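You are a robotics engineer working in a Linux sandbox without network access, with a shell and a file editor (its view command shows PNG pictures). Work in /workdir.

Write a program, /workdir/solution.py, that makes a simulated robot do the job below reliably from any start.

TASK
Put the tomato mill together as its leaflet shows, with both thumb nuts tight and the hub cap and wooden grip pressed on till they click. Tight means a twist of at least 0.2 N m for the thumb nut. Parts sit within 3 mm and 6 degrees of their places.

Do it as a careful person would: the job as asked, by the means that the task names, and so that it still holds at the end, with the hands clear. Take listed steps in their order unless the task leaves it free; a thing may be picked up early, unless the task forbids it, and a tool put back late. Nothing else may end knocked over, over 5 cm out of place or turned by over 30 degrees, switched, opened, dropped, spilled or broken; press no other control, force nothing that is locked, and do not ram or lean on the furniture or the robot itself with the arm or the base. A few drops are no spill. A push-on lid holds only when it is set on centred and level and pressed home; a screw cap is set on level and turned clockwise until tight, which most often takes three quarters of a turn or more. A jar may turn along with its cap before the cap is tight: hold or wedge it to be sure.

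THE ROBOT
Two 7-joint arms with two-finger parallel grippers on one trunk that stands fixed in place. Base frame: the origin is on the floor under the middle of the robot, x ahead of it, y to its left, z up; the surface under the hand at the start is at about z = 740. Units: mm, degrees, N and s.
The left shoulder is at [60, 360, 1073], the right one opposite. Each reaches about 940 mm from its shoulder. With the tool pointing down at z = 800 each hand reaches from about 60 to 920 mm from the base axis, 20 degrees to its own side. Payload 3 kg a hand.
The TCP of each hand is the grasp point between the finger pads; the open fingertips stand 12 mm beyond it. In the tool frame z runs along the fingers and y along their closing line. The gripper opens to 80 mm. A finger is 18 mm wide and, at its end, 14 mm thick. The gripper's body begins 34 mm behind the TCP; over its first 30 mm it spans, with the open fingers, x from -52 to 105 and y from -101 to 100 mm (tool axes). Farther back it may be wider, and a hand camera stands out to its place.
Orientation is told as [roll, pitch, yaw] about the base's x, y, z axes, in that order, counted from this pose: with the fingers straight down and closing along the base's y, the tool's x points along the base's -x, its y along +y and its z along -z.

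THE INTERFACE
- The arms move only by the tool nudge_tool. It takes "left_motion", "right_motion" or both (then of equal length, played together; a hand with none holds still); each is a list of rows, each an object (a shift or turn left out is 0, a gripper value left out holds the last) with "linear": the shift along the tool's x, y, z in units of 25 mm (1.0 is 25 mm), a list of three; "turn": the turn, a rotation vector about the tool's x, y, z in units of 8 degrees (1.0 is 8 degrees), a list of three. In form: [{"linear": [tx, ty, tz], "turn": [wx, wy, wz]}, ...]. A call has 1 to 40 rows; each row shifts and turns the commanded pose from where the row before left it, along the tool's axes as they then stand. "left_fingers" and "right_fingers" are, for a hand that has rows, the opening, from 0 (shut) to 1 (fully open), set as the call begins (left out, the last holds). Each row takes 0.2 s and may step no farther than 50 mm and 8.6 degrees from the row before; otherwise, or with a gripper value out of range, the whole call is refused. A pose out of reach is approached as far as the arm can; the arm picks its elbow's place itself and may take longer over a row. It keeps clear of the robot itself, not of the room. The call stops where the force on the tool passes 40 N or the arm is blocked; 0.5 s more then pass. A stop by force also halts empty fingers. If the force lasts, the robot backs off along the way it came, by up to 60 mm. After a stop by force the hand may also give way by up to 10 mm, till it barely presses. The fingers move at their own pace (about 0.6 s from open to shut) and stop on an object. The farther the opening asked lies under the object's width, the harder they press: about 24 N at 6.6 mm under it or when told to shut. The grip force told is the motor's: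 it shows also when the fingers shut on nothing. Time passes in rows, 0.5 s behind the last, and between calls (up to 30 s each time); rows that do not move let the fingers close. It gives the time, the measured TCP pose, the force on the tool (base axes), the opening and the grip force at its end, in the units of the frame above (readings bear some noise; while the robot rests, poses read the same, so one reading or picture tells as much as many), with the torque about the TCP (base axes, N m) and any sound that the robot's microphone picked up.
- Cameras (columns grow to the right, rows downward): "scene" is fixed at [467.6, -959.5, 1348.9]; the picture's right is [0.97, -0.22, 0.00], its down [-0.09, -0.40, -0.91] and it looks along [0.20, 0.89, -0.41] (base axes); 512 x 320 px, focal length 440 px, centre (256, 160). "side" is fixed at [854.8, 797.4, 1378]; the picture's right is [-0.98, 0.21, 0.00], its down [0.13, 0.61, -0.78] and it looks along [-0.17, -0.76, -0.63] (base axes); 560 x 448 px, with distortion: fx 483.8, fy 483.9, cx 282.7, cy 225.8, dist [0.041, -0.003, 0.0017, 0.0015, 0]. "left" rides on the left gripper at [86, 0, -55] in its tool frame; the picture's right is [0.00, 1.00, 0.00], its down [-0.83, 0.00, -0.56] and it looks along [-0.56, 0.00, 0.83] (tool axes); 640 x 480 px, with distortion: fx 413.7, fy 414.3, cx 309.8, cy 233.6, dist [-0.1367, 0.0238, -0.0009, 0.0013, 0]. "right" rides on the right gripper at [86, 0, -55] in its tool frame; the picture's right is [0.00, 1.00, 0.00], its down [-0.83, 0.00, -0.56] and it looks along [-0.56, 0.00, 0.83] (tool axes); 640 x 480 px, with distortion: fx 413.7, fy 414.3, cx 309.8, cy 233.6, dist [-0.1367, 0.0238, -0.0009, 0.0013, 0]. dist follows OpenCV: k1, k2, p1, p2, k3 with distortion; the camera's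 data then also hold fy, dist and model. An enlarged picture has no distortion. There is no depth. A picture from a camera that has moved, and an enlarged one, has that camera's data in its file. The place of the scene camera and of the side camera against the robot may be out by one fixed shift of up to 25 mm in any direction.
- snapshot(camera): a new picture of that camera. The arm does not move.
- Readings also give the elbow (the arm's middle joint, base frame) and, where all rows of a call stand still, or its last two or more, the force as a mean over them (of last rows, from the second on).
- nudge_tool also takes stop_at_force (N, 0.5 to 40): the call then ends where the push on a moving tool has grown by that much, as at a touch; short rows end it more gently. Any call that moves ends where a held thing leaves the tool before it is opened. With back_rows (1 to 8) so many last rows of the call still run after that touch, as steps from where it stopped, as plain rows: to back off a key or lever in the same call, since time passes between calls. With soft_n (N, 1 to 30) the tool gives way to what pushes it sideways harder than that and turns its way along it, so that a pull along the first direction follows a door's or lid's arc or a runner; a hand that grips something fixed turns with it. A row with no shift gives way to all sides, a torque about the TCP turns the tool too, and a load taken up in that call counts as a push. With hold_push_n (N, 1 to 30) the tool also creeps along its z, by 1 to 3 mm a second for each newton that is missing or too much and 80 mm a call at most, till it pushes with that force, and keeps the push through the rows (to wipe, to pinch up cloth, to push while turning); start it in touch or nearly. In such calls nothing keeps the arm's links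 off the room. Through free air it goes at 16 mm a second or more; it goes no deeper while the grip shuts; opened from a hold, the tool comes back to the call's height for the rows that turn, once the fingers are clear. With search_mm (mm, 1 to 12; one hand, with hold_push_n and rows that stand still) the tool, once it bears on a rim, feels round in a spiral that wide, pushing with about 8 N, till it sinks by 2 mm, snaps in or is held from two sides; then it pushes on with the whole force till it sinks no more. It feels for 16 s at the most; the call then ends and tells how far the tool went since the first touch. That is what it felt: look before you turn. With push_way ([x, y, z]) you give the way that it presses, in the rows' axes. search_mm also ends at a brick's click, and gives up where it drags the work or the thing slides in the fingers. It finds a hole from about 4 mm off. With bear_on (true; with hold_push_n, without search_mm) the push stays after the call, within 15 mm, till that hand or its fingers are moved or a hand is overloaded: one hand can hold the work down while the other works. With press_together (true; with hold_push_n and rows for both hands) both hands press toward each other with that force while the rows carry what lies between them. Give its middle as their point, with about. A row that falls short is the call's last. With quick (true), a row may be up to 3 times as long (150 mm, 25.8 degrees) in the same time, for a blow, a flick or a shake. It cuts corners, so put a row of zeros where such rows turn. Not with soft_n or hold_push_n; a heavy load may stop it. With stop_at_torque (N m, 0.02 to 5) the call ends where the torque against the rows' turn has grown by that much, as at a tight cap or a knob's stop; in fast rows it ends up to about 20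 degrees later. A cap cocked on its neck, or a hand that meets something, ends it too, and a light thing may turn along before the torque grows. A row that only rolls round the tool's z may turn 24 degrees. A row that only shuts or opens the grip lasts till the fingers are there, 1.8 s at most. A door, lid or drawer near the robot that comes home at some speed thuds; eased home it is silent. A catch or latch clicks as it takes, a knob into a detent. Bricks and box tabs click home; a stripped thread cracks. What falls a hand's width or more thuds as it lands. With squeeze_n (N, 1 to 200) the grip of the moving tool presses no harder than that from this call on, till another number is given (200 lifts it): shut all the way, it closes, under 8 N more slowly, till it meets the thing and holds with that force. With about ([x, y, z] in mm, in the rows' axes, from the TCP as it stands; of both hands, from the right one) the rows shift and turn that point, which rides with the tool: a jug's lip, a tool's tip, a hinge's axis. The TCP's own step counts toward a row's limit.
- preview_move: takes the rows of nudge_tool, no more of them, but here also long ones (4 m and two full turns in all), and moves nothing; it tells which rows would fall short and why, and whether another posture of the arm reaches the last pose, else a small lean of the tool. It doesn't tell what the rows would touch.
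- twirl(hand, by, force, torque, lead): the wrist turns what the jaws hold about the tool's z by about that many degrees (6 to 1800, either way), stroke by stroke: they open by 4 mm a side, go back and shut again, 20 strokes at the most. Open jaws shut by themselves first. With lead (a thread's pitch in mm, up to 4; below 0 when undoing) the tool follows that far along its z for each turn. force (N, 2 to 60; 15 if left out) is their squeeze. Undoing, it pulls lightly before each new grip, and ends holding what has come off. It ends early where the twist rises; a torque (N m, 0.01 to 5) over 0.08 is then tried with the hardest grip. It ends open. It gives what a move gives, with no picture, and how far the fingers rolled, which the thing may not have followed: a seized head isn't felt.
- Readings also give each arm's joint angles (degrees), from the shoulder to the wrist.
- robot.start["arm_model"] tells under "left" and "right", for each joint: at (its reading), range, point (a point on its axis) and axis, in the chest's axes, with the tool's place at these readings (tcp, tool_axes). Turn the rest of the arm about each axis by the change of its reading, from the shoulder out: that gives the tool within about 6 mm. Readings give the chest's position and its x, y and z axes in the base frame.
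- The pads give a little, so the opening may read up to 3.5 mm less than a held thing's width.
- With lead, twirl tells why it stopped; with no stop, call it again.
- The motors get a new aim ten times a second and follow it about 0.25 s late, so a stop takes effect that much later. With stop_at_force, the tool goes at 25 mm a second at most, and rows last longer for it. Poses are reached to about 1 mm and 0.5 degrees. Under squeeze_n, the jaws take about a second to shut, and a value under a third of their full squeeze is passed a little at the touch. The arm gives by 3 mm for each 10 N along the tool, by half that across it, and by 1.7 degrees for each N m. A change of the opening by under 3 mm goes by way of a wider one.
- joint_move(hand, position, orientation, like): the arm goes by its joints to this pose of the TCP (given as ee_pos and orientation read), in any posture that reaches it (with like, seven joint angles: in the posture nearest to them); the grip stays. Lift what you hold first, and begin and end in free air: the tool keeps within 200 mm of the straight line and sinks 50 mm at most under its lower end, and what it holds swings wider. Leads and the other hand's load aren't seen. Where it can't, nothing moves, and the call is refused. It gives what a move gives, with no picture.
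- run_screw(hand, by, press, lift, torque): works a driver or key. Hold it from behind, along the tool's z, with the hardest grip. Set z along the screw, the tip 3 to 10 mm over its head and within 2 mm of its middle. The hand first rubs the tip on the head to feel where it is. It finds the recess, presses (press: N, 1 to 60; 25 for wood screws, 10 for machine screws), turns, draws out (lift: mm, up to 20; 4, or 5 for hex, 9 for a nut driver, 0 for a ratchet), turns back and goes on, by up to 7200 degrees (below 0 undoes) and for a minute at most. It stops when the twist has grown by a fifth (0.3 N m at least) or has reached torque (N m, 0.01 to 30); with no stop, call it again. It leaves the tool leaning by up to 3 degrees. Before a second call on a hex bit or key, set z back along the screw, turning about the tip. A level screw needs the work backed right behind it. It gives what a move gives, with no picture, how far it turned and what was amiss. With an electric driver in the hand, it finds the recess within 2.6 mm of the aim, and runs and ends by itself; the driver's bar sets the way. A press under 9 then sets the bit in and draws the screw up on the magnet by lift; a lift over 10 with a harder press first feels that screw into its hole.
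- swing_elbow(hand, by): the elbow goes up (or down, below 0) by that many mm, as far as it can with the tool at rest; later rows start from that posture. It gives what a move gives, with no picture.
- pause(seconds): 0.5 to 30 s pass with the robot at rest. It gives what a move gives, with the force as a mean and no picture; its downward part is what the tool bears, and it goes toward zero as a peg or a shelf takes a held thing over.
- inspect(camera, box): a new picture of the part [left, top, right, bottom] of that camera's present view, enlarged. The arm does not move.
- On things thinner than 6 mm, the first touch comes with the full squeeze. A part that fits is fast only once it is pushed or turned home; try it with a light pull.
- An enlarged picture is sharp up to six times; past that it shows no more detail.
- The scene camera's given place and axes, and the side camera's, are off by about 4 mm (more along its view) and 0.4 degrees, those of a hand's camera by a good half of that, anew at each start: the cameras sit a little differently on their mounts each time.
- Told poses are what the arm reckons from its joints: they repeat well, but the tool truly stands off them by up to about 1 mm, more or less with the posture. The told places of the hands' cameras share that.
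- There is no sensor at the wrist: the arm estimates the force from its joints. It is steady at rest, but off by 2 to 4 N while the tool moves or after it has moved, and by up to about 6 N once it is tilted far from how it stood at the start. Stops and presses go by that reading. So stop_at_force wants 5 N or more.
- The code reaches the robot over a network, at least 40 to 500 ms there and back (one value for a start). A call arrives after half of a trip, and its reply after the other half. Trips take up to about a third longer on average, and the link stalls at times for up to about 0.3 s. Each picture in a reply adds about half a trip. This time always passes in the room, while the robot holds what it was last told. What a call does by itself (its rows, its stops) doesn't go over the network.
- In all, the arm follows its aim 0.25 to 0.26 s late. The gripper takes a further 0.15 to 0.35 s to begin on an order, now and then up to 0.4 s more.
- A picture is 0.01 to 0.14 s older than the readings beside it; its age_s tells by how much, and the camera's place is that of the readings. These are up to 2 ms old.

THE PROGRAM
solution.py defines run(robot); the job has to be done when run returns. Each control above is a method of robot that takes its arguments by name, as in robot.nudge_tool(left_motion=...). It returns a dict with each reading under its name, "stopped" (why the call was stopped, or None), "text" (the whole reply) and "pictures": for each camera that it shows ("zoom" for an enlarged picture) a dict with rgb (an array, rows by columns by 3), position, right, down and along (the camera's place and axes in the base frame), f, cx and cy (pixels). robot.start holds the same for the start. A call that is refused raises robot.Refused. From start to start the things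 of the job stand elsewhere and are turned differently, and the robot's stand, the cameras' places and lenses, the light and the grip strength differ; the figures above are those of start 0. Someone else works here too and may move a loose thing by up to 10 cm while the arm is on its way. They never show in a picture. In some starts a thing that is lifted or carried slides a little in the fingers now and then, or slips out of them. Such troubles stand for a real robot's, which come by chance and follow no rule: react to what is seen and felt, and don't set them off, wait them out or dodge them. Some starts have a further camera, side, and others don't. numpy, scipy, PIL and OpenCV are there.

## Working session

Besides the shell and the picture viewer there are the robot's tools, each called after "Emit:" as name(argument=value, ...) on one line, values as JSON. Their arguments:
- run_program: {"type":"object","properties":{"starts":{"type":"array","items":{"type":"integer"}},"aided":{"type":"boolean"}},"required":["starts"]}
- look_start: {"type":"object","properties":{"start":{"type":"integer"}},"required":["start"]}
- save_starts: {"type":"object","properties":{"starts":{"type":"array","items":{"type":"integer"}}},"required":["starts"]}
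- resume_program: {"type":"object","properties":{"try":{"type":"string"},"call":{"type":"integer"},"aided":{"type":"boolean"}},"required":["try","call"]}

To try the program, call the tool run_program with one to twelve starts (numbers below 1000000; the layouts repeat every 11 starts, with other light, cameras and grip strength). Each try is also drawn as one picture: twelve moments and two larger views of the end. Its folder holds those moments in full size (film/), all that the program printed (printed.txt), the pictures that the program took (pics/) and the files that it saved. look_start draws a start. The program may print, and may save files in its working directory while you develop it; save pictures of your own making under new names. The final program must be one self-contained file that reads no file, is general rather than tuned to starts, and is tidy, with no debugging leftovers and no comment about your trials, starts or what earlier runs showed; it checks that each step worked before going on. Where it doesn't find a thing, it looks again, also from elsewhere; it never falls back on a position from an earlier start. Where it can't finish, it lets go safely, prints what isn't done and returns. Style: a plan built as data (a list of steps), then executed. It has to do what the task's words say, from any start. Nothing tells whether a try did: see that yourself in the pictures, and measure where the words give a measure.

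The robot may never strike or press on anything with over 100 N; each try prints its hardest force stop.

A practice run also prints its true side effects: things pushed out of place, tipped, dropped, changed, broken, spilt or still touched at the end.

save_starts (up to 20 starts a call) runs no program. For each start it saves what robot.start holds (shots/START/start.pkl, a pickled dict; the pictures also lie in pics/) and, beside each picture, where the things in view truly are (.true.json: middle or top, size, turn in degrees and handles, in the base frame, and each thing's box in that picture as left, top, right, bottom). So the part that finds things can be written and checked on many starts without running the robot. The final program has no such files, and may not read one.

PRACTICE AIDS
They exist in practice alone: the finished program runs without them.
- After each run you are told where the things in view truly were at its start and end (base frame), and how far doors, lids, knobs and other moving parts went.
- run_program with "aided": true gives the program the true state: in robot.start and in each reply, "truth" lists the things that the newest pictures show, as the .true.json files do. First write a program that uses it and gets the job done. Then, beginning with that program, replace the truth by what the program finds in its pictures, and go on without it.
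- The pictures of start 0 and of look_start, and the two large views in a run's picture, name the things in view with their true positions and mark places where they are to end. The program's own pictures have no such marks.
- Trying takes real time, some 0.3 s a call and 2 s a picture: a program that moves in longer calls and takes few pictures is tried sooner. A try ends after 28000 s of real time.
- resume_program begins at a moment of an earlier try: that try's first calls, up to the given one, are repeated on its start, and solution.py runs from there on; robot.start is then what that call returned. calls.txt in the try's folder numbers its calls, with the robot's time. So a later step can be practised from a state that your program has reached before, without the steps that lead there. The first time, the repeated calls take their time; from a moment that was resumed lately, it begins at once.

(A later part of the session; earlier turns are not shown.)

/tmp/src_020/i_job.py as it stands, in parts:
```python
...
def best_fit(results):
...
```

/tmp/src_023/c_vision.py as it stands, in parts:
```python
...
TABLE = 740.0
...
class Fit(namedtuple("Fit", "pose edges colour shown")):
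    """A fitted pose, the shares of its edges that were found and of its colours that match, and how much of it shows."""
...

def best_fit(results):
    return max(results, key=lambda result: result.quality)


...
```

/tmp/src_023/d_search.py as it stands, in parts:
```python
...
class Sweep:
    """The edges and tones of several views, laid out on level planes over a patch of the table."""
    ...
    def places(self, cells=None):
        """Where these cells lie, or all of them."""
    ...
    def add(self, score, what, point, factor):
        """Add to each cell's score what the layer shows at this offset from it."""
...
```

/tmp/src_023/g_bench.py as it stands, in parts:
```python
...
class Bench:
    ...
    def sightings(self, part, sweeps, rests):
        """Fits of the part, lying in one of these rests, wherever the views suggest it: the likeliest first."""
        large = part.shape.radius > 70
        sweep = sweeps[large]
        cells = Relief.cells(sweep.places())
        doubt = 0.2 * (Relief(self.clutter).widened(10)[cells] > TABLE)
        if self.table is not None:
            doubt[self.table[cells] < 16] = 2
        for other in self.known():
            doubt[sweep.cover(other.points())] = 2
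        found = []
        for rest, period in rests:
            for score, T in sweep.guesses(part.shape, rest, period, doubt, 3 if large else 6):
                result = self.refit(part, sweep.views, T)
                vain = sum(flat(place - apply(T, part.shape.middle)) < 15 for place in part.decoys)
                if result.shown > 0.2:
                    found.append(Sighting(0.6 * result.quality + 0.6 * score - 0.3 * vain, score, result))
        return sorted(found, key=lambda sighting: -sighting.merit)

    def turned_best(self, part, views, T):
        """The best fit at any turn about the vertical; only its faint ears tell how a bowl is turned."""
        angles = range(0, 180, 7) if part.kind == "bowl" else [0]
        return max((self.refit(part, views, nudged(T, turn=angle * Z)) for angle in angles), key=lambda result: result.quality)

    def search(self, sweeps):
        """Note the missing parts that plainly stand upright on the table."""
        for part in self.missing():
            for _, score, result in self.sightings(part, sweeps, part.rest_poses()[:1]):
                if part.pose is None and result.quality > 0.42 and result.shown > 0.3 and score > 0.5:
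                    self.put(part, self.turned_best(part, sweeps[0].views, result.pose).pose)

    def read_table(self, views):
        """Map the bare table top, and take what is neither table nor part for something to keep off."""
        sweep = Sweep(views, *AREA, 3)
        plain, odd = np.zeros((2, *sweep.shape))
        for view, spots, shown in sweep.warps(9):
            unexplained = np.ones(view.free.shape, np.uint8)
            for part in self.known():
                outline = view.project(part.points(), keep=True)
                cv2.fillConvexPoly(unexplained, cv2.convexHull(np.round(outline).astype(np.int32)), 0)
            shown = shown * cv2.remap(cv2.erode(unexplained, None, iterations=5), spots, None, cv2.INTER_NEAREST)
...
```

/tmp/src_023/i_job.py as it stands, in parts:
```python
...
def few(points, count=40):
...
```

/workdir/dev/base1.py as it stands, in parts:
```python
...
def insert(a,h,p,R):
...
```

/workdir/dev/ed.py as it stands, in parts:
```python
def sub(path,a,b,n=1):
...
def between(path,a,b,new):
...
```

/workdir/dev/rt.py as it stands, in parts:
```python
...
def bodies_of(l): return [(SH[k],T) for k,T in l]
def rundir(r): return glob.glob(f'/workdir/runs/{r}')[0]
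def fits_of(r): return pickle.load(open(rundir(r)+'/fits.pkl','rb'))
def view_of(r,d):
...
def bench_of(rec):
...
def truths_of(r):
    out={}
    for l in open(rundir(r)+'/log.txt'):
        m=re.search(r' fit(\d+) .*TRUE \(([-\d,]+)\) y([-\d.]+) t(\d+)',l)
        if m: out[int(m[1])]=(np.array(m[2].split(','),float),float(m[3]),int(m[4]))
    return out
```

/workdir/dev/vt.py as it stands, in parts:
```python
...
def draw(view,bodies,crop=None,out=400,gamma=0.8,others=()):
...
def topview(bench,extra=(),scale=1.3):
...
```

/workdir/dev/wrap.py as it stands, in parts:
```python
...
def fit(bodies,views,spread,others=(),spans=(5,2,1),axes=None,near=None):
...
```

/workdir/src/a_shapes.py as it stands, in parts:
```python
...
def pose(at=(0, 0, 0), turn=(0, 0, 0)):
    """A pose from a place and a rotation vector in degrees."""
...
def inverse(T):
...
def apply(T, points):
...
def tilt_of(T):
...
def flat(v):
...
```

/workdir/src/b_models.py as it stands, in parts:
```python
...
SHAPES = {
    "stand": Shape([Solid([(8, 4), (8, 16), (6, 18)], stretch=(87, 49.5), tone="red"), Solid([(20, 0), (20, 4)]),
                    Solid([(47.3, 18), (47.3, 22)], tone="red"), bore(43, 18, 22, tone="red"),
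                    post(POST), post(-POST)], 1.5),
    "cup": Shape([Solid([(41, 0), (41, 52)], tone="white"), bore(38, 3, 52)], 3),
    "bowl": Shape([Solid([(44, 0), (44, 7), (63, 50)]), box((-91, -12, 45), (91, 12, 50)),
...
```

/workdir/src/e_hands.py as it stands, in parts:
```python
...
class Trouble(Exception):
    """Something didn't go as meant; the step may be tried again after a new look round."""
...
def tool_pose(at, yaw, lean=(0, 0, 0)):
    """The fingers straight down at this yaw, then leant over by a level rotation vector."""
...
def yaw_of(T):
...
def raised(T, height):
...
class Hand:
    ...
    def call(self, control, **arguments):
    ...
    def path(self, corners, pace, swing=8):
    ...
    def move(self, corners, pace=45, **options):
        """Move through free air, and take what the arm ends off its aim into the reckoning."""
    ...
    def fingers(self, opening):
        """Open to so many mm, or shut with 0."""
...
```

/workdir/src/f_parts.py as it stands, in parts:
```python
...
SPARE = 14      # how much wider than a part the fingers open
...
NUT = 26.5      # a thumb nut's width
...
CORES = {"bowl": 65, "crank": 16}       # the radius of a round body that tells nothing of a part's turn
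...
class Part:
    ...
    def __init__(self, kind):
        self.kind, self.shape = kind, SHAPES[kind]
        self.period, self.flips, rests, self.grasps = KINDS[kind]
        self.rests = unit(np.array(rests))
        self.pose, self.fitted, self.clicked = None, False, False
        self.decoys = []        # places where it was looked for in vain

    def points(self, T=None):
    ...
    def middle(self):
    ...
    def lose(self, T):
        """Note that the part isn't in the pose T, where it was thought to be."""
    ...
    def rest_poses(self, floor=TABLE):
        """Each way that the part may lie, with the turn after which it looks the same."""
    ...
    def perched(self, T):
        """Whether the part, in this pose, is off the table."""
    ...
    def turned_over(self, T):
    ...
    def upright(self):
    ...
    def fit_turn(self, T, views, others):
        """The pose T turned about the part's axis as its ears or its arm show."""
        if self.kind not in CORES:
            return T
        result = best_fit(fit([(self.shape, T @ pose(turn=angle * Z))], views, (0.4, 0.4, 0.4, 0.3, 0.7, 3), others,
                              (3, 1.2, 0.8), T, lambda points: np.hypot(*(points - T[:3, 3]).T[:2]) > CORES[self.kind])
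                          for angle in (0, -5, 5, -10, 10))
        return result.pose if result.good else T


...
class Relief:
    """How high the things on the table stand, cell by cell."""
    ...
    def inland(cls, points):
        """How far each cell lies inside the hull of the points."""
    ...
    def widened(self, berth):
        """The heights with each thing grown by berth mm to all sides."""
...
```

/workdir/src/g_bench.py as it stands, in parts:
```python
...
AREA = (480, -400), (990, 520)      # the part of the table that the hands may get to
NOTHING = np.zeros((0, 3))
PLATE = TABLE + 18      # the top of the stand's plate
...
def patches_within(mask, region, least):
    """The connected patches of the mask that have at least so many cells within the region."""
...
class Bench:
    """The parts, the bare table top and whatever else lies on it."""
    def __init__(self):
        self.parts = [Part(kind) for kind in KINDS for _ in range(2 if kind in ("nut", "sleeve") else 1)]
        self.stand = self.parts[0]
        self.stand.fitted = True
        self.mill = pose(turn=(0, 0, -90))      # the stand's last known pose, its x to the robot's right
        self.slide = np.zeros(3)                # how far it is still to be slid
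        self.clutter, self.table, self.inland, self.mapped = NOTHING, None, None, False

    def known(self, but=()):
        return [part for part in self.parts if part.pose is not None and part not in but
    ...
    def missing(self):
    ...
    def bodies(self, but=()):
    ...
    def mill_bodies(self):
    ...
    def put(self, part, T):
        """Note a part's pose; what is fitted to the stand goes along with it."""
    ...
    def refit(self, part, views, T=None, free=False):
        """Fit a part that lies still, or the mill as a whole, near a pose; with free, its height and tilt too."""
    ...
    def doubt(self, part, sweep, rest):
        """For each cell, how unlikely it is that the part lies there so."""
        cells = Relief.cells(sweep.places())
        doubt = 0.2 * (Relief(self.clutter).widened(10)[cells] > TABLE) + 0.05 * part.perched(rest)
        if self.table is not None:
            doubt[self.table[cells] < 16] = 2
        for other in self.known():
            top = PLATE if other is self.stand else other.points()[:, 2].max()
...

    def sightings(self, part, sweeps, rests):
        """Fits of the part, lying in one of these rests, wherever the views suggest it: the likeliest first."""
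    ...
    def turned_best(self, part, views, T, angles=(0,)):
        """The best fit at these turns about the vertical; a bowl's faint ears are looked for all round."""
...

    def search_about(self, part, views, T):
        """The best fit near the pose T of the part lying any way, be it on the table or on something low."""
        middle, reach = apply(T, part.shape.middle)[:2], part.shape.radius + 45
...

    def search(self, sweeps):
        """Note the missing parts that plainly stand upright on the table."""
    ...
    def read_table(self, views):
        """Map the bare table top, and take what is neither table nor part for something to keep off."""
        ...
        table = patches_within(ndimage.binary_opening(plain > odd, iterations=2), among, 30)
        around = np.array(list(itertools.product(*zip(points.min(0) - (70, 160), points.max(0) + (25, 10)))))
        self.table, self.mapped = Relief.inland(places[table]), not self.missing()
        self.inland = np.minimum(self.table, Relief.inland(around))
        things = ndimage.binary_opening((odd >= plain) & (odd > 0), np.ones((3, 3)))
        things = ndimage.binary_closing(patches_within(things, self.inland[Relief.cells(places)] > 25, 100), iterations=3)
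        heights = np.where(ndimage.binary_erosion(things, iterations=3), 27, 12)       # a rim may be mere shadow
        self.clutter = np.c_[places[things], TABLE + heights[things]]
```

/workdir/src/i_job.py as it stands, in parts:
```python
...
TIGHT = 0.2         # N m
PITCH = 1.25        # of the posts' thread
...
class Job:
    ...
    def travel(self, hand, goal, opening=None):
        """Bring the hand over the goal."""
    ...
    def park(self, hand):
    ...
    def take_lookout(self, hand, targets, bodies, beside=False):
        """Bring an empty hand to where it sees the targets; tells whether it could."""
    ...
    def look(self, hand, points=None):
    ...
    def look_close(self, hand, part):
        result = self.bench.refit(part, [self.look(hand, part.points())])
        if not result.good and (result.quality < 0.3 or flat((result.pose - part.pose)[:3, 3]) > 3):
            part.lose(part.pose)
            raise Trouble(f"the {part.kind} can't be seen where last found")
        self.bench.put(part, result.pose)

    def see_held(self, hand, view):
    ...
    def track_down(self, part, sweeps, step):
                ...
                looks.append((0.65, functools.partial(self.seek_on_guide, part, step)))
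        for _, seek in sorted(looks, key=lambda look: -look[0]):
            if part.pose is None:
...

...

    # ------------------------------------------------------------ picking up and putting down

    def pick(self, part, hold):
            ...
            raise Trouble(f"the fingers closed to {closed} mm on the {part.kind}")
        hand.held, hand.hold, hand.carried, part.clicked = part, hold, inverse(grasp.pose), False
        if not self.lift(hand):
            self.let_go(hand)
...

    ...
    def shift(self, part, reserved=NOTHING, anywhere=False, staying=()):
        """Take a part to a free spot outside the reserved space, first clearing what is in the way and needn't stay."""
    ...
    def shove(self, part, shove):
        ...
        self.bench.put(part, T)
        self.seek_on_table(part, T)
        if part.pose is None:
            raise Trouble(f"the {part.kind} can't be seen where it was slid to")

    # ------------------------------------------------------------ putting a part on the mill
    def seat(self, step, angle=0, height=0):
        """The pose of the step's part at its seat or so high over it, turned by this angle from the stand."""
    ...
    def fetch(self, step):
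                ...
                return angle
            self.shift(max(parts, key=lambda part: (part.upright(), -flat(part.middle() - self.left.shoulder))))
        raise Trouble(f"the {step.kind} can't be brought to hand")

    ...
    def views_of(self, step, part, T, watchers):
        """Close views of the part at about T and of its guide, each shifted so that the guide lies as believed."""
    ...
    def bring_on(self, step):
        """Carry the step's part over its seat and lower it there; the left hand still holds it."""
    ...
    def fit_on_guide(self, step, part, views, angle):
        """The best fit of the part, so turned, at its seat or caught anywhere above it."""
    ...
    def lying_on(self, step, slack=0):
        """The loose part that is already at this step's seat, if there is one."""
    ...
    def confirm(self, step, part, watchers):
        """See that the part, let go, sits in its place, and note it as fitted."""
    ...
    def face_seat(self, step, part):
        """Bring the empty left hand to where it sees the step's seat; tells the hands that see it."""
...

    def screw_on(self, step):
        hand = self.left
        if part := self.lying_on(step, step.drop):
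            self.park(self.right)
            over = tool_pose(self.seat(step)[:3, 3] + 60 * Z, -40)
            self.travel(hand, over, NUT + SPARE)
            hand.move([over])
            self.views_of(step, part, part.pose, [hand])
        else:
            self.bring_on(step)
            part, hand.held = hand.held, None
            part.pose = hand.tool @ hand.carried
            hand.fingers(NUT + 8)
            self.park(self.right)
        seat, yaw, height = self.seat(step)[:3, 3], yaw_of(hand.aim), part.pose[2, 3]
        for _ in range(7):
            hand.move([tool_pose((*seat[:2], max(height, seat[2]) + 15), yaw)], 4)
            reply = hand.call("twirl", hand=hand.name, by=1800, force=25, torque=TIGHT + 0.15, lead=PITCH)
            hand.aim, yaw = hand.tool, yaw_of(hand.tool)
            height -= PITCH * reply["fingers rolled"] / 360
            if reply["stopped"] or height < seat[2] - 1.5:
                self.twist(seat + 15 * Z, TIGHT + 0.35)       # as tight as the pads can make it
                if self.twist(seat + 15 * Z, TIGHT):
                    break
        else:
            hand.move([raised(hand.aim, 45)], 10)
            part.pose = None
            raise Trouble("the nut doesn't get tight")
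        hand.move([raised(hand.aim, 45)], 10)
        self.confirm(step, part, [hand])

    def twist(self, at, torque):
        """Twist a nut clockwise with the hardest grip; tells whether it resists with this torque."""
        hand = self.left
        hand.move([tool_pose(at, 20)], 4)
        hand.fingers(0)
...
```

View /tmp/a.png

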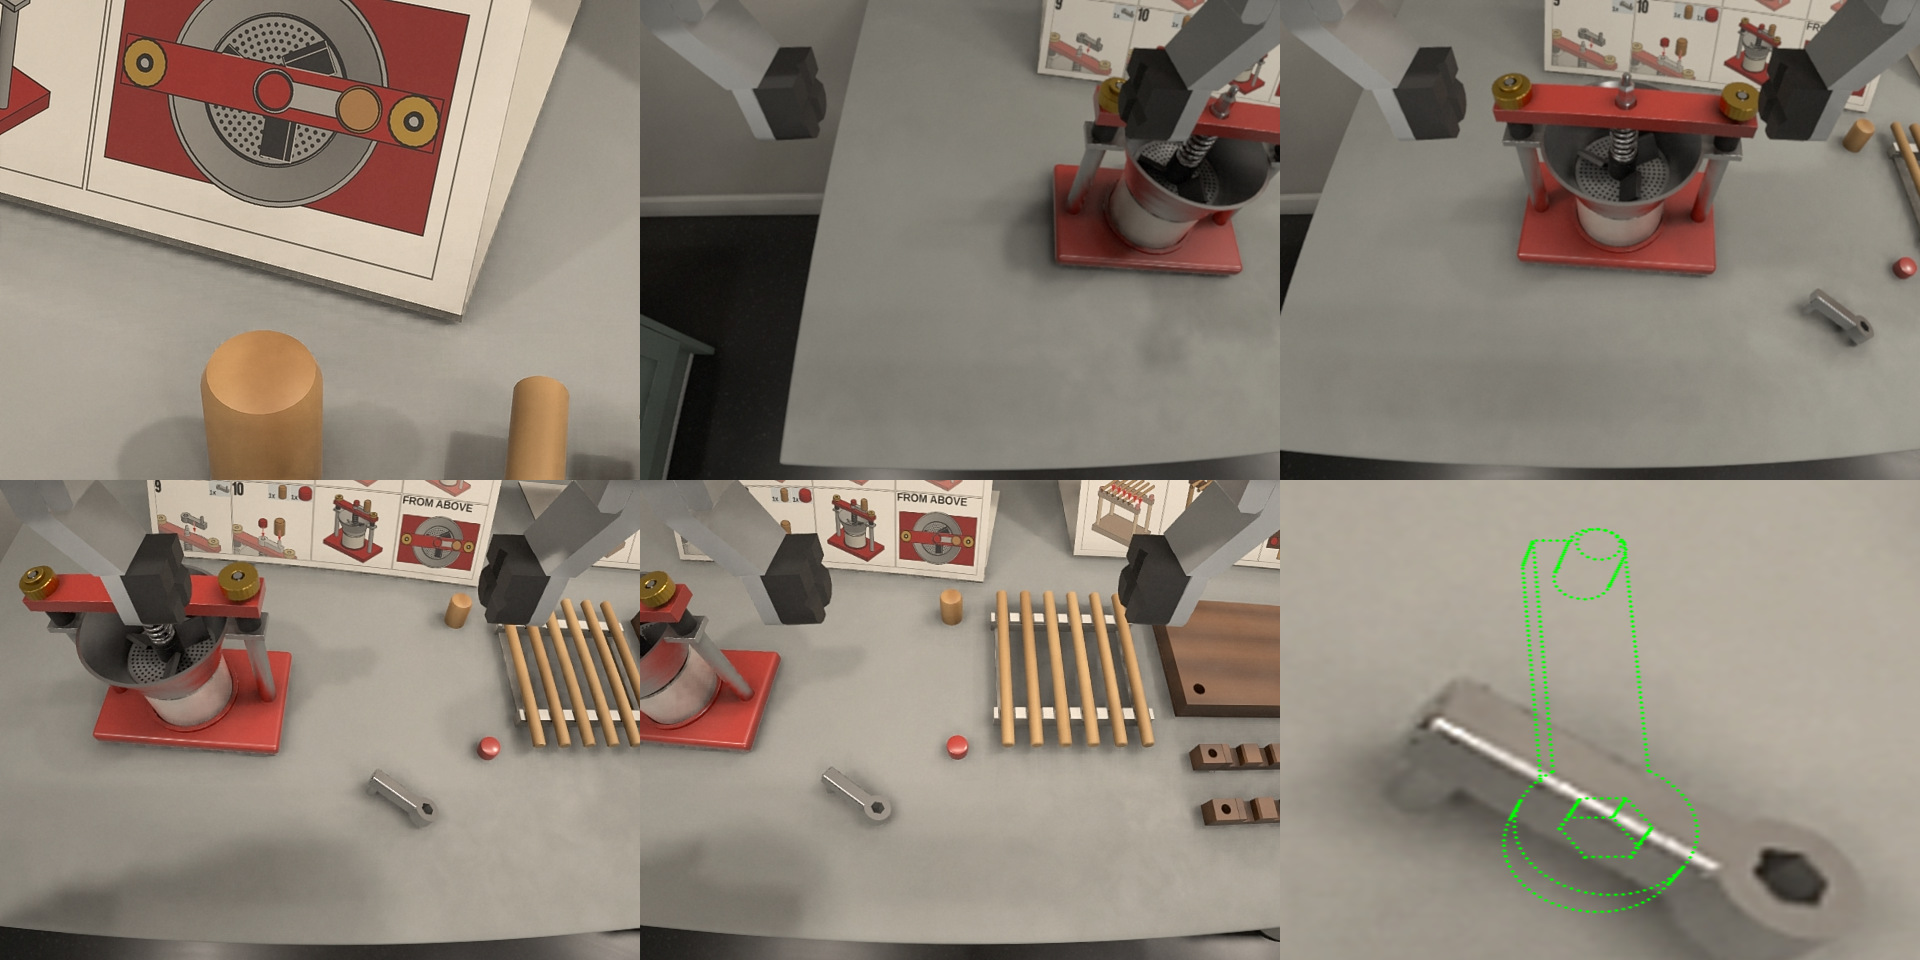

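```bash
cd /workdir; export OMP_NUM_THREADS=1 OPENBLAS_NUM_THREADS=1; cat dev/ed.py; cat > /tmp/e1.py <<'E'
exec(open('/workdir/dev/ed.py').read())
G='/workdir/src/g_bench.py'; J='/workdir/src/i_job.py'; P='/workdir/src/f_parts.py'
sub(G,"""        self.clutter, self.table, self.inland, self.mapped = NOTHING, None, None, False
""","""        self.clutter, self.table, self.inland, self.mapped = NOTHING, None, None, False
        self.busy = Relief(NOTHING)             # where other things, such as leaflets, may mimic a part
""")
sub(G,"""        doubt = 0.2 * (Relief(self.clutter).widened(10)[cells] > TABLE) + 0.05 * part.perched(rest)
""","""        doubt = 0.35 * (self.busy.widened(14)[cells] > TABLE) + 0.05 * part.perched(rest)
""")
sub(G,"""        things = ndimage.binary_opening((odd >= plain) & (odd > 0), np.ones((3, 3)))
""","""        things = ndimage.binary_opening((odd >= plain) & (odd > 0), np.ones((3, 3)))
        self.busy = Relief(np.insert(places[patches_within(things, things, 100)], 2, TABLE + 1, 1))
""")
sub(G,"""    def search_about(self, part, views, T):
""","""    def either_way(self, part, views, result):
        \"\"\"The fit, or that of the part turned over if it may lie so and the views show that better.\"\"\"
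        if part.rests[-1, 2] > -0.999 or abs(result.pose[2, 2]) < 0.99:
            return result
        other = self.refit(part, views, self.refit(part, views, part.turned_over(result.pose)).pose)
        return max(result, other, key=lambda way: way.quality + 0.1 * (way.pose[2, 2] < 0 and way.quality > 0.62))

    def search_about(self, part, views, T):
""")
sub(J,"""        result = self.bench.refit(part, [self.look(hand, part.points())])
        if not result.good and (result.quality < 0.3 or flat((result.pose - part.pose)[:3, 3]) > 3):
            part.lose(part.pose)
            raise Trouble(f"the {part.kind} can't be seen where last found")
        self.bench.put(part, result.pose)
""","""        views, T = [self.look(hand, part.points())], part.pose
        result = self.bench.either_way(part, views, self.bench.refit(part, views))
        if not result.good and (result.quality < 0.3 or flat((result.pose - T)[:3, 3]) > 3):
            part.lose(T)
            raise Trouble(f"the {part.kind} can't be seen where last found")
        self.bench.put(part, result.pose)
        if result.pose[:3, 2] @ T[:3, 2] < 0:
            raise Trouble(f"the {part.kind} lies the other way up")
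""")
between(J,"""        for _, seek in sorted(looks, key=lambda look: -look[0]):""","""    # ------------------------------------------------------------ picking up""",'''        found = []
        for _, seek in sorted(looks, key=lambda look: -look[0]):
            if not any(result.quality > 0.52 for result in found):
                found += filter(None, [seek()])
        if found:
            part.pose = best_fit(found).pose

    def seek_on_table(self, part, T, views=()):
        """The fit of a part that a close look finds at about the pose T; other views help to tell how it lies."""
        points = part.points(T)
        for hand in sorted(self.hands, key=lambda hand: flat(T[:3, 3] - hand.shoulder)):
            self.park(self.other(hand))
            if self.take_lookout(hand, [(few(points), [])], self.bench.bodies([part])):
                view = self.look(hand, np.vstack([points - 20, points + 20]))
                result = self.bench.turned_best(part, [view], T)
                if result.quality < 0.55 or part.perched(T):
                    result = self.bench.search_about(part, [view, *views], result.pose)
                return self.bench.either_way(part, [view], result) if result.good else part.lose(T)

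    def seek_on_guide(self, part, step):
        """The fit of a part that a close look finds on its guide."""
        views, _ = self.views_of(step, part, self.seat(step, height=step.entry / 2), self.face_seat(step, part))
        angles = range(0, part.period, 10) if part.period in (120, 360) else [0]
        result = best_fit(self.fit_on_guide(step, part, views, angle) for angle in angles)
        crown = result.pose[2, 3] + 0.6 * part.shape.high[2]
        top = fit([(part.shape, result.pose)], views, [0.5] * 6, self.bench.mill_bodies(), (1.5, 1),
                  near=lambda points: points[:, 2] > crown)
        return result if result.good and top.good else None

''')
sub(J,"""        self.seek_on_table(part, T)
        if part.pose is None:
            raise Trouble(f"the {part.kind} can't be seen where it was slid to")
""","""        if not (result := self.seek_on_table(part, T)):
            raise Trouble(f"the {part.kind} can't be seen where it was slid to")
        part.pose = result.pose
""")
E
python3 /tmp/e1.py; sed -n '/def track_down/,/picking up/p' src/i_job.py
```

```text
def sub(path,a,b,n=1):
    path='/workdir/src/'+path; s=open(path).read(); assert s.count(a)==n or (n==0 and a in s),(path,a,s.count(a))
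    open(path,'w').write(s.replace(a,b))
def between(path,a,b,new):
    path='/workdir/src/'+path; s=open(path).read(); i=s.index(a); j=s.index(b,i+1) if b else len(s)
    open(path,'w').write(s[:i]+new+s[j:])
    def track_down(self, part, sweeps, step):
        """Take a close look at the places where a missing part may be, its guide among them."""
        bench, looks, places = self.bench, [], []
        if part is bench.stand:
            for sighting in bench.sightings(part, sweeps, part.rest_poses())[:1]:
                if sighting.fit.quality > 0.33:
                    bench.put(part, sighting.fit.pose)
        elif bench.stand.pose is not None:
            for merit, _, result in bench.sightings(part, sweeps, part.rest_poses() + part.rest_poses(PLATE)):
                place = apply(result.pose, part.shape.middle)
                if merit > 0.42 and len(looks) < 3 and all(flat(place - other) > 25 for other in places):
                    places.append(place)
                    looks.append((merit, functools.partial(self.seek_on_table, part, result.pose, sweeps[0].views)))
            if part.kind == step.kind and isinstance(step, Fitting):
                looks.append((0.65, functools.partial(self.seek_on_guide, part, step)))
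        for _, seek in sorted(looks, key=lambda look: -look[0]):
            if part.pose is None:
                seek()

    def seek_on_table(self, part, T, views=()):
        """Look closely for a part at about the pose T; other views of the place help to tell how it lies."""
        points = part.points(T)
        for hand in sorted(self.hands, key=lambda hand: flat(T[:3, 3] - hand.shoulder)):
            self.park(self.other(hand))
            if self.take_lookout(hand, [(few(points), [])], self.bench.bodies([part])):
                view = self.look(hand, np.vstack([points - 20, points + 20]))
                result = self.bench.turned_best(part, [view], T)
                if result.quality < 0.55 or part.perched(T):
                    result = self.bench.search_about(part, [view, *views], result.pose)
                return self.bench.put(part, result.pose) if result.good else part.lose(T)

    def seek_on_guide(self, part, step):
        views, _ = self.views_of(step, part, self.seat(step, height=step.entry / 2), self.face_seat(step, part))
        angles = range(0, part.period, 10) if part.period in (120, 360) else [0]
        result = best_fit(self.fit_on_guide(step, part, views, angle) for angle in angles)
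        crown = result.pose[2, 3] + 0.6 * part.shape.high[2]
        top = fit([(part.shape, result.pose)], views, [0.5] * 6, self.bench.mill_bodies(), (1.5, 1),
                  near=lambda points: points[:, 2] > crown)
        if result.good and top.good:
            part.pose = result.pose

    # ------------------------------------------------------------ picking up and putting downTraceback (most recent call last):
  File "/tmp/e1.py", line 3, in <module>
    sub(G,"""        self.clutter, self.table, self.inland, self.mapped = NOTHING, None, None, False
    ~~~^^^^^^^^^^^^^^^^^^^^^^^^^^^^^^^^^^^^^^^^^^^^^^^^^^^^^^^^^^^^^^^^^^^^^^^^^^^^^^^^^^^^^^^^^^^^^
    ""","""        self.clutter, self.table, self.inland, self.mapped = NOTHING, None, None, False
    ^^^^^^^^^^^^^^^^^^^^^^^^^^^^^^^^^^^^^^^^^^^^^^^^^^^^^^^^^^^^^^^^^^^^^^^^^^^^^^^^^^^^^^^^^^^^^^
            self.busy = Relief(NOTHING)             # where other things, such as leaflets, may mimic a part
            ^^^^^^^^^^^^^^^^^^^^^^^^^^^^^^^^^^^^^^^^^^^^^^^^^^^^^^^^^^^^^^^^^^^^^^^^^^^^^^^^^^^^^^^^^^^^^^^^
    """)
    ^^^^
  File "<string>", line 2, in sub
FileNotFoundError: [Errno 2] No such file or directory: '/workdir/src//workdir/src/g_bench.py'
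```

```bash
cd /workdir; export OMP_NUM_THREADS=1 OPENBLAS_NUM_THREADS=1; sed -i "s|'/workdir/src/\([a-z_]*\.py\)'|'\1'|g" /tmp/e1.py; python3 - <<'E'
s=open('/tmp/e1.py').read()
s=s.replace("""        return max(result, other, key=lambda way: way.quality + 0.1 * (way.pose[2, 2] < 0 and way.quality > 0.62))
""","""        right, wrong = sorted((result, other), key=lambda way: -way.pose[2, 2])
        return wrong if wrong.quality > min(max(right.quality - 0.1, 0.66), right.quality + 0.1) else right
""")
open('/tmp/e1.py','w').write(s)
E
python3 /tmp/e1.py; cat > /tmp/fl3.py <<'E'
exec(open('/workdir/dev/rt.py').read())
ims=[]
for d in sorted(glob.glob('/workdir/runs/02[1-5]_*')):
    r=os.path.basename(d)
    try: F=fits_of(r)
    except Exception: continue
    for i,f in enumerate(F):
        if f['who']=='refit' and f['up'] in('look_close','turned_best') and f['bodies'][0][0] in('cap','grip') and abs(f['result'][0][2,2])>.99 and .4<Fit(*f['result']).quality<.79 and f['views'][0]['zoom']:
            v=view_of(r,f['views'][0]); print(r,i,f['up'],f['result'][1:]); ims.append(draw(v,[(SHAPES[f['bodies'][0][0]],f['result'][0])],out=300))
cv2.imwrite('/tmp/a.png',np.hstack(ims))
E
python3 /tmp/fl3.py
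```

```text
021_start2 116 look_close (0.5965722269698104, 0.6668087568563911, np.float64(0.8731343283582089))
023_start14 507 look_close (0.7090600061008245, 0.7284058307607969, np.float64(0.8780487804878049))
023_start14 512 look_close (0.7376896611060785, 0.6055534417927265, np.float64(0.8928571428571429))
023_start2 105 look_close (0.5396074394496466, 0.667774997663517, np.float64(0.8731343283582089))
```

View /tmp/a.png

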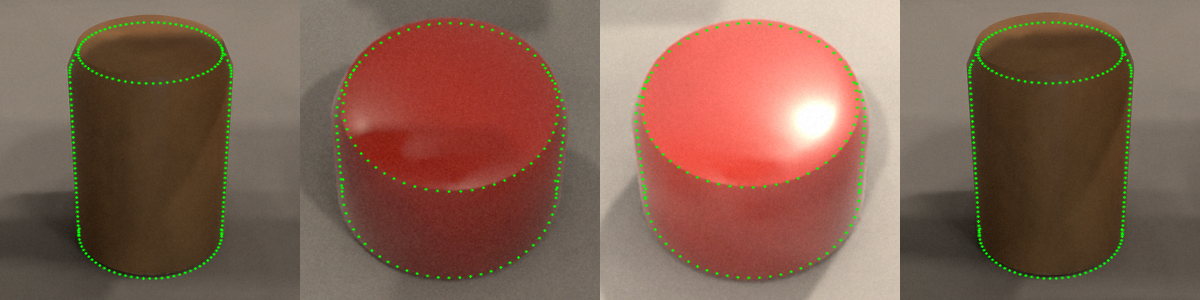

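```bash
cd /workdir; export OMP_NUM_THREADS=1 OPENBLAS_NUM_THREADS=1; cat > /tmp/fl2.py <<'E'
exec(open('/workdir/dev/rt.py').read())
import collections
res=collections.defaultdict(list)
for d in sorted(glob.glob('/workdir/runs/'+sys.argv[1])):
    r=os.path.basename(d)
    try: F=fits_of(r)
    except Exception: continue
    TR=truths_of(r)
    for i,f in enumerate(F):
        if f['who']=='refit' and f['up'] in('look_close','turned_best') and f['bodies'][0][0] in('nut','cap','grip') and abs(f['result'][0][2,2])>.99 and Fit(*f['result']).quality>.4:
            k=f['bodies'][0][0]; vs=[view_of(r,d) for d in f['views']]
            if not f['views'][0]['zoom']: continue
            b=Bench(); part=next(p for p in b.parts if p.kind==k); T=f['result'][0]
            if T[2,2]>0: T=part.turned_over(T)
            o=bodies_of(f['others'])
            x=fit([(part.shape,T)],vs,(3,3,.4,.05,.05,0),o)
            y=fit([(part.shape,x.pose)],vs,(.5,.5,.3,0,0,0),o,(1.5,1),near=lambda p:np.hypot(*(p-x.pose[:3,3]).T[:2])<8.5)
            res[k,TR.get(i,(0,0,-1))[2]].append('%.2f'%y.edges)
for k in res: print(k,' '.join(res[k]))
E
python3 /tmp/fl2.py '0[12][0-9]_*'
```

```text
('nut', 0) 0.30 0.28 0.23 0.30 0.34 0.28 0.32 0.31 0.21 0.18 0.30 0.37 0.38 0.23 0.26 0.19 0.25 0.19 0.21 0.23 0.23 0.18 0.16 0.34 0.19 0.19 0.33 0.37 0.20 0.19 0.21 0.35 0.34 0.16 0.16 0.26 0.31 0.21 0.18 0.21 0.21 0.20 0.20 0.21 0.20 0.21 0.18 0.18 0.17 0.22 0.18
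('grip', 0) 0.33 0.40 0.43 0.30 0.12 0.18 0.14 0.18 0.13 0.19 0.16 0.14 0.32 0.07 0.40 0.09 0.10 0.39 0.24 0.28 0.09 0.30 0.31 0.31 0.28 0.44 0.22 0.20 0.39 0.36 0.52 0.23 0.45 0.36 0.24 0.09 0.38 0.22 0.29 0.21
('cap', 0) 0.43 0.30 0.29 0.38 0.30 0.33 0.26 0.38 0.37 0.31 0.33 0.40 0.24 0.47 0.44 0.37 0.26
('nut', -1) 0.20 0.21 0.21 0.20 0.20 0.20 0.19
('nut', 180) 0.65 0.79 0.69 0.79
```

```bash
cd /workdir; export OMP_NUM_THREADS=1 OPENBLAS_NUM_THREADS=1; cat > /tmp/e2.py <<'E'
exec(open('/workdir/dev/ed.py').read())
G='g_bench.py'; J='i_job.py'; P='f_parts.py'
between(G,"    def either_way(","    def search_about(",'''    def either_way(self, part, views, result):
        """The fit of a part that may stand on either end: it is upside down if its hole or boss shows on top."""
        if part.rests[-1, 2] > -0.999 or abs(result.pose[2, 2]) < 0.99:
            return result
        other = self.refit(part, views, part.turned_over(result.pose))
        right, wrong = sorted((result, other), key=lambda way: -way.pose[2, 2])
        hole = fit([(part.shape, wrong.pose)], views, (0.5, 0.5, 0.3, 0, 0, 0), self.bodies([part]), (1.5, 1),
                   near=around(wrong.pose, 0, 8.5))
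        return wrong if hole.edges > 0.58 and wrong.quality > right.quality - 0.15 else right

''')
sub('c_vision.py','''def best_fit(results):''','''def around(T, inner, outer=np.inf):
    """A test for points that lie between these distances from the vertical through a pose."""
    return lambda points: np.digitize(np.hypot(*(points - T[:3, 3]).T[:2]), (inner, outer)) == 1


def best_fit(results):''')
sub(P,"""(3, 1.2, 0.8), T, lambda points: np.hypot(*(points - T[:3, 3]).T[:2]) > CORES[self.kind])
                          for angle in (0, -5, 5, -10, 10))""","""(3, 1.2, 0.8), T, around(T, CORES[self.kind])) for angle in (0, -5, 5, -10, 10))""")
sub(G,"""        around = np.array(list(itertools.product(""","""        corners = np.array(list(itertools.product(""")
sub(G,"Relief.inland(around))","Relief.inland(corners))")
# a part that can't be got at is looked for anew
sub(J,"""            self.shift(max(parts, key=lambda part: (part.upright(), -flat(part.middle() - self.left.shoulder))))
""","""            part = max(parts, key=lambda part: (part.upright(), -flat(part.middle() - self.left.shoulder)))
            try:
                self.shift(part)
            except Stuck:
                part.lose(part.pose)        # it may not be the part at all
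                raise
""")
between(J,"    def screw_on(","    def twist(",'''    def screw_on(self, step):
        hand = self.left
        if (part := self.lying_on(step, step.drop)) and not part.idles:
            self.park(self.right)
            over = tool_pose(self.seat(step)[:3, 3] + 60 * Z, -40)
            self.travel(hand, over, NUT + SPARE)
            hand.move([over])
            self.views_of(step, part, part.pose, [hand])
        else:
            self.bring_on(step)
            part, hand.held = hand.held, None
            part.pose = hand.tool @ hand.carried
            hand.fingers(NUT + 8)
            self.park(self.right)
        part.idles = not self.run_down(self.seat(step)[:3, 3], part.pose[2, 3])
        hand.move([raised(hand.aim, 45)], 10)
        if part.idles:
            part.pose = None
            raise Trouble("the nut doesn't get tight")
        self.confirm(step, part, [hand])

    def run_down(self, seat, height):
        """Turn the nut that stands at this height down to its seat; tells whether it got tight."""
        hand = self.left
        for _ in range(5):
            hand.move([tool_pose((*seat[:2], max(height, seat[2]) + 15), yaw_of(hand.aim))], 4)
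            reply = hand.call("twirl", hand=hand.name, by=1800, force=25, torque=TIGHT + 0.15, lead=PITCH)
            hand.aim, height = hand.tool, height - PITCH * reply["fingers rolled"] / 360
            if reply["stopped"] or height < seat[2] - 1.5:
                self.twist(seat + 15 * Z, TIGHT + 0.35)       # as tight as the pads can make it
                if self.twist(seat + 15 * Z, TIGHT):
                    return True
        return False

''')
sub(P,"""        self.pose, self.fitted, self.clicked = None, False, False
""","""        self.pose, self.fitted, self.clicked = None, False, False
        self.idles = False      # it was turned on its post in vain, and has to be set on anew
""")
sub(J,"""hand.held, hand.hold, hand.carried, part.clicked = part, hold, inverse(grasp.pose), False
""","""hand.held, hand.hold, hand.carried = part, hold, inverse(grasp.pose)
        part.clicked = part.idles = False
""")
E
python3 /tmp/e2.py; cat > /tmp/s1.py <<'E'
exec(open('/workdir/dev/rt.py').read())
for r in sys.argv[1:]:
    F=fits_of(r); first=next(f for f in F if f['who']=='search'); b0=bench_of(first); b0.read_table([view_of(r,d) for d in first['views']])
    L=[l for l in open(rundir(r)+'/log.txt') if ' sightings' in l]; seen=set()
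    for l in L:
        i=int(re.search(r'sightings(\d+)',l)[1]); f=F[i]; tr=l[l.index('TRUE'):].split(' z')[0] if 'TRUE' in l else ''
        if (f['missing'][0],tr[:18]) in seen: continue
        seen.add((f['missing'][0],tr[:18]))
        b=bench_of(f); b.table,b.inland,b.clutter,b.busy=b0.table,b0.inland,b0.clutter,b0.busy
        part=next(p for p in b.missing() if p.kind==f['missing'][0]); views=[view_of(r,d) for d in f['views']]; sweeps=[Sweep(views,*AREA,c) for c in(1.5,3)]
        x=b.sightings(part,sweeps,part.rest_poses()+part.rest_poses(PLATE)); out=[]; pl=[]
        for s in x:
            p=apply(s.fit.pose,part.shape.middle)
            if all(flat(p-q)>25 for q in pl) and len(pl)<3: pl.append(p); out.append('%s t%d m%.2f q%.2f'%(p.round().astype(int).tolist(),tilt_of(s.fit.pose),s.merit,s.fit.quality))
        print(r,i,part.kind,' | '.join(out),tr,flush=True)
cv2.imwrite('/tmp/a.png',topview(b0,[(np.c_[Relief.LOW+2*np.argwhere(b0.busy.widened(14)>TABLE)][::3],(255,0,255))]))
E
python3 /tmp/s1.py 025_start9 024_start16 024_start3
```

```text
025_start9 122 sieve [670, 174, 751] t0 m0.92 q0.48 | [960, -339, 769] t153 m0.68 q0.43 | [674, 135, 769] t152 m0.60 q0.32 TRUE (671,174,750) y-29.0 t0
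025_start9 124 sleeve [599, 126, 751] t0 m0.99 q0.58 | [598, -79, 767] t91 m0.48 q0.30 | [599, 187, 749] t90 m0.46 q0.23 TRUE (600,126,751) y-59.0 t0
025_start9 197 spindle [610, 320, 752] t102 m0.82 q0.45 | [594, 289, 791] t0 m0.55 q0.27 | [613, 265, 751] t103 m0.50 q0.18 TRUE (608,324,756) y-22.0 t103
025_start9 261 sleeve [588, 139, 750] t89 m0.79 q0.32 | [598, -79, 768] t89 m0.49 q0.32 | [600, 187, 750] t90 m0.48 q0.26 TRUE (587,137,750) y84.0 t90
025_start9 331 sleeve [615, 286, 750] t89 m0.94 q0.57 | [598, -79, 767] t91 m0.49 q0.29 | [903, 74, 749] t90 m0.49 q0.18 TRUE (616,286,750) y-11.0 t90
025_start9 393 spring [566, 436, 768] t90 m0.75 q0.55 | [603, 40, 750] t90 m0.72 q0.34 | [955, 87, 750] t90 m0.65 q0.52 TRUE (599,35,751) y41.0 t90
025_start9 529 nut [673, 252, 747] t0 m0.87 q0.52 | [830, -211, 772] t89 m0.35 q0.15 | [718, 164, 753] t90 m0.35 q0.03 TRUE (675,253,747) y19.0 t180
025_start9 567 nut [607, 143, 747] t0 m0.89 q0.49 | [934, 85, 772] t89 m0.43 q0.27 | [819, -211, 772] t89 m0.35 q0.14 TRUE (609,142,747) y108.0 t180
025_start9 591 nut [953, 86, 753] t90 m0.43 q0.21 | [724, 166, 753] t90 m0.34 q0.04 | [727, 203, 754] t89 m0.32 q0.04 TRUE (770,42,909) y-56.0 t0
025_start9 642 crank [664, -84, 750] t90 m0.75 q0.38 | [795, -204, 750] t90 m0.74 q0.32 | [822, -203, 750] t90 m0.73 q0.32 TRUE (665,-81,748) y57.0 t153
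024_start16 137 sieve [642, 143, 751] t0 m1.06 q0.64 | [945, -150, 769] t152 m0.66 q0.43 | [672, 148, 751] t153 m0.63 q0.33 TRUE (642,143,750) y-59.0 t0
024_start16 206 spindle [667, 14, 791] t0 m0.90 q0.60 | [637, -12, 751] t102 m0.50 q0.25 | [630, 31, 750] t103 m0.48 q0.23 TRUE (660,18,791) y-38.0 t0
024_start16 265 sleeve [687, 150, 751] t0 m1.07 q0.73 | [681, 195, 769] t0 m0.46 q0.32 | [876, 74, 749] t89 m0.46 q0.06 TRUE (687,151,751) y152.0 t180
024_start16 326 sleeve [646, 154, 751] t0 m1.10 q0.80 | [859, 53, 767] t89 m0.45 q0.06 | [886, 92, 749] t89 m0.45 q0.00 TRUE (646,154,751) y139.0 t180
024_start16 469 nut [690, 64, 747] t0 m1.00 q0.70 | [708, 158, 754] t89 m0.34 q0.03 | [813, -204, 771] t90 m0.33 q0.10 TRUE (690,64,747) y-37.0 t0
024_start16 535 nut [625, 51, 747] t0 m1.07 q0.74 | [712, 153, 754] t89 m0.33 q0.03 | [712, 179, 754] t89 m0.32 q0.03 TRUE (625,51,747) y-33.0 t0
024_start3 151 sieve [644, 37, 769] t0 m0.97 q0.55 | [958, -349, 769] t153 m0.67 q0.40 | [638, 12, 769] t153 m0.62 q0.35 TRUE (644,38,764) y165.0 t0
024_start3 154 nut [710, 157, 754] t89 m0.34 q0.03 | [705, 196, 754] t89 m0.31 q0.03 | [705, 129, 771] t89 m0.31 q0.04 TRUE (653,33,747) y5.0 t0
024_start3 182 sieve [644, 40, 769] t0 m0.91 q0.50 | [958, -339, 769] t153 m0.66 q0.40 | [930, 196, 769] t152 m0.61 q0.34 TRUE (645,40,764) y162.0 t0
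```

View /tmp/a.png

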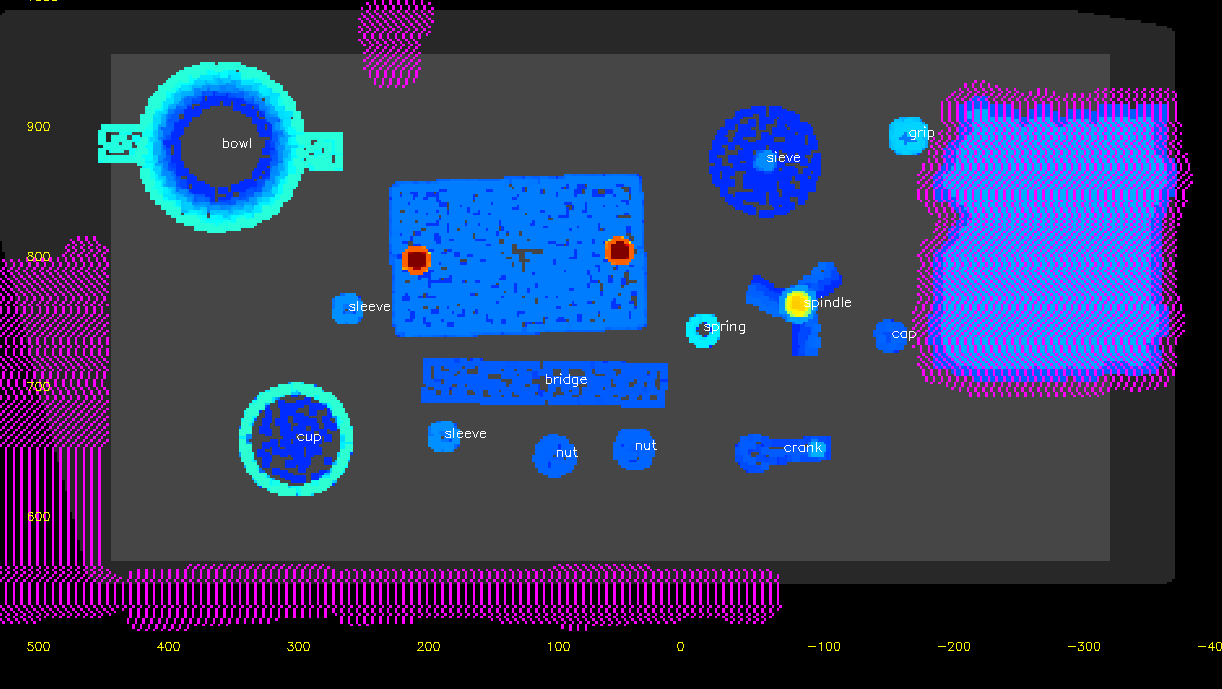

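```bash
cd /workdir; export OMP_NUM_THREADS=1 OPENBLAS_NUM_THREADS=1; cat > /tmp/e3.py <<'E'
exec(open('/workdir/dev/ed.py').read())
G='g_bench.py'
sub(G,"""        self.busy = Relief(NOTHING)             # where other things, such as leaflets, may mimic a part
""","")
sub(G,"""        self.busy = Relief(np.insert(places[patches_within(things, things, 100)], 2, TABLE + 1, 1))
""","")
sub(G,"""        doubt = 0.35 * (self.busy.widened(14)[cells] > TABLE) + 0.05 * part.perched(rest)
        if self.table is not None:
""","""        doubt = 0.3 * (Relief(self.clutter).widened(22)[cells] > TABLE) + 0.05 * part.perched(rest)
        if self.table is not None:
            doubt += np.interp(self.inland[cells], (10, 50), (0.3, 0))        # edges and leaflets mimic parts
""")
E
python3 /tmp/e3.py; sed -i 's/,b.busy=b0.table,b0.inland,b0.clutter,b0.busy/=b0.table,b0.inland,b0.clutter/; /^cv2.imwrite/d' /tmp/s1.py; python3 /tmp/s1.py 025_start9 024_start3
```

```text
025_start9 122 sieve [670, 174, 751] t0 m0.92 q0.48 | [674, 135, 769] t152 m0.60 q0.32 | [647, -78, 751] t153 m0.58 q0.24 TRUE (671,174,750) y-29.0 t0
025_start9 124 sleeve [599, 126, 751] t0 m0.99 q0.58 | [598, -79, 767] t91 m0.48 q0.30 | [599, 187, 749] t90 m0.46 q0.23 TRUE (600,126,751) y-59.0 t0
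025_start9 197 spindle [610, 320, 752] t102 m0.82 q0.45 | [594, 289, 791] t0 m0.54 q0.27 | [613, 265, 751] t103 m0.50 q0.18 TRUE (608,324,756) y-22.0 t103
025_start9 261 sleeve [587, 139, 750] t90 m0.77 q0.36 | [598, -79, 768] t89 m0.49 q0.32 | [600, 187, 750] t90 m0.48 q0.26 TRUE (587,137,750) y84.0 t90
025_start9 331 sleeve [615, 286, 750] t89 m0.94 q0.57 | [598, -79, 767] t91 m0.49 q0.29 | [903, 74, 749] t90 m0.49 q0.18 TRUE (616,286,750) y-11.0 t90
025_start9 393 spring [603, 40, 750] t90 m0.72 q0.34 | [600, -151, 768] t90 m0.50 q0.38 | [603, -87, 768] t90 m0.47 q0.26 TRUE (599,35,751) y41.0 t90
025_start9 529 nut [673, 252, 747] t0 m0.87 q0.52 | [718, 164, 753] t90 m0.35 q0.03 | [719, 106, 754] t90 m0.32 q0.04 TRUE (675,253,747) y19.0 t180
025_start9 567 nut [607, 143, 747] t0 m0.89 q0.49 | [723, 164, 753] t90 m0.33 q0.04 | [718, 191, 753] t90 m0.32 q0.03 TRUE (609,142,747) y108.0 t180
025_start9 591 nut [724, 166, 753] t90 m0.34 q0.04 | [727, 203, 754] t89 m0.32 q0.04 | [719, 100, 754] t90 m0.32 q0.04 TRUE (770,42,909) y-56.0 t0
025_start9 642 crank [676, -90, 750] t89 m0.75 q0.38 | [711, 178, 750] t89 m0.71 q0.28 | [710, 151, 750] t90 m0.68 q0.25 TRUE (665,-81,748) y57.0 t153
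024_start3 151 sieve [644, 37, 769] t0 m0.97 q0.55 | [872, 113, 769] t153 m0.64 q0.41 | [638, 12, 769] t153 m0.62 q0.35 TRUE (644,38,764) y165.0 t0
024_start3 154 nut [645, 105, 772] t89 m0.36 q0.24 | [710, 157, 754] t89 m0.34 q0.03 | [705, 196, 754] t89 m0.31 q0.03 TRUE (653,33,747) y5.0 t0
024_start3 182 sieve [644, 40, 769] t0 m0.91 q0.50 | [676, 114, 751] t153 m0.60 q0.30 | [904, 101, 751] t153 m0.60 q0.29 TRUE (645,40,764) y162.0 t0
```

```bash
cd /workdir; cat dev/mk.sh; cat /tmp/dbg.py; wc -l dev/*.py; sed -n 1,400p dev/mock.py | grep -n "argv\|def \|exec" | head -60
```

```text
export OMP_NUM_THREADS=1 OPENBLAS_NUM_THREADS=1
cd /workdir; opt=$1; shift
echo "$@" | tr ' ' '\n' | xargs -P2 -I{} sh -c "timeout 500 python3 dev/mock.py {} v $opt > mk/{}.txt 2>&1"
for i in "$@"; do echo "== $i: moves $(grep -c set_down mk/$i.txt): $(grep -B1 set_down mk/$i.txt | grep pick | sed "s/.*\['\(.*\)', '\(.\).*'\].*/\1-\2/" | tr '\n' ' ')"; grep -v '^ *[0-9]' mk/$i.txt | uniq | cut -c1-150 | grep -v "put together\|slipped out" | head -12; done
_TRACED=[]; _mfit=fit; _mrun=run
_w=open('/workdir/dev/wrap.py').read()
class _D: pass
def _log(*a): print('   ##',*a)
def _r(v,n=1): return np.round(v,n)
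exec(_w[_w.index('DROPS={}'):]); DROPS.update({'topple':{'sieve':95,'spindle':60,'sleeve':70,'spring':60,'nut':95,'crank':95,'grip':70,'cap':100}})
   48 dev/base0.py
   72 dev/base1.py
    6 dev/ed.py
   19 dev/fing.py
   10 dev/lg.py
  203 dev/mock.py
   19 dev/mont.py
   16 dev/p1.py
   16 dev/q.py
   21 dev/rt.py
   32 dev/t1.py
   36 dev/tools.py
   17 dev/tr.py
   10 dev/v1.py
   13 dev/v10.py
   16 dev/v11.py
   15 dev/v12.py
   12 dev/v13.py
    8 dev/v14.py
   16 dev/v15.py
   15 dev/v16.py
   15 dev/v17.py
   16 dev/v18.py
   10 dev/v2.py
   19 dev/v3.py
   16 dev/v4.py
   27 dev/v5.py
   12 dev/v6.py
   16 dev/v7.py
    8 dev/v8.py
   14 dev/v9.py
   76 dev/vt.py
  146 dev/wrap.py
   23 dev/x1.py
 1018 total
2:exec(open('/workdir/dev/vt.py').read())
4:SEED=int(sys.argv[1]); S=SEED%11; OPT=sys.argv[2:]
12:def topple(P,T):
38:    def __init__(s):
42:    def reply(s,**k):
48:    def walk(s,h,rows):
52:    def support(s,w):
60:    def preview_move(s,**k):
63:    def nudge_tool(s,**k):
115:    def collide(s,h):
128:    def pic(s,name,camera):
130:    def snapshot(s,camera): return s.pic(camera,camera)
131:    def inspect(s,camera,box):
134:    def pause(s,seconds): s.t+=seconds; return s.reply()
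135:    def twirl(s,hand,by,force,torque,lead=0):
138:def fit(bodies,views,spread,others=(),spans=(5,2,1),axes=None,near=None):
149:def search(b,views):
156:def read_table(b,views): b.inland,b.clutter,b.table,b.mapped=INLAND,CLUTTER,TBL,True
157:def sightings(b,part,sweeps,rests):
167:def find_mount(views): return CAMERA,1
169:def trace(name):
171:    def g(self,*a,**k):
182:    def pick(self,part,hold):
194:def shoves(bench,hands,part,*a):
201:if "d" in OPT: exec(open("/tmp/dbg.py").read())
```

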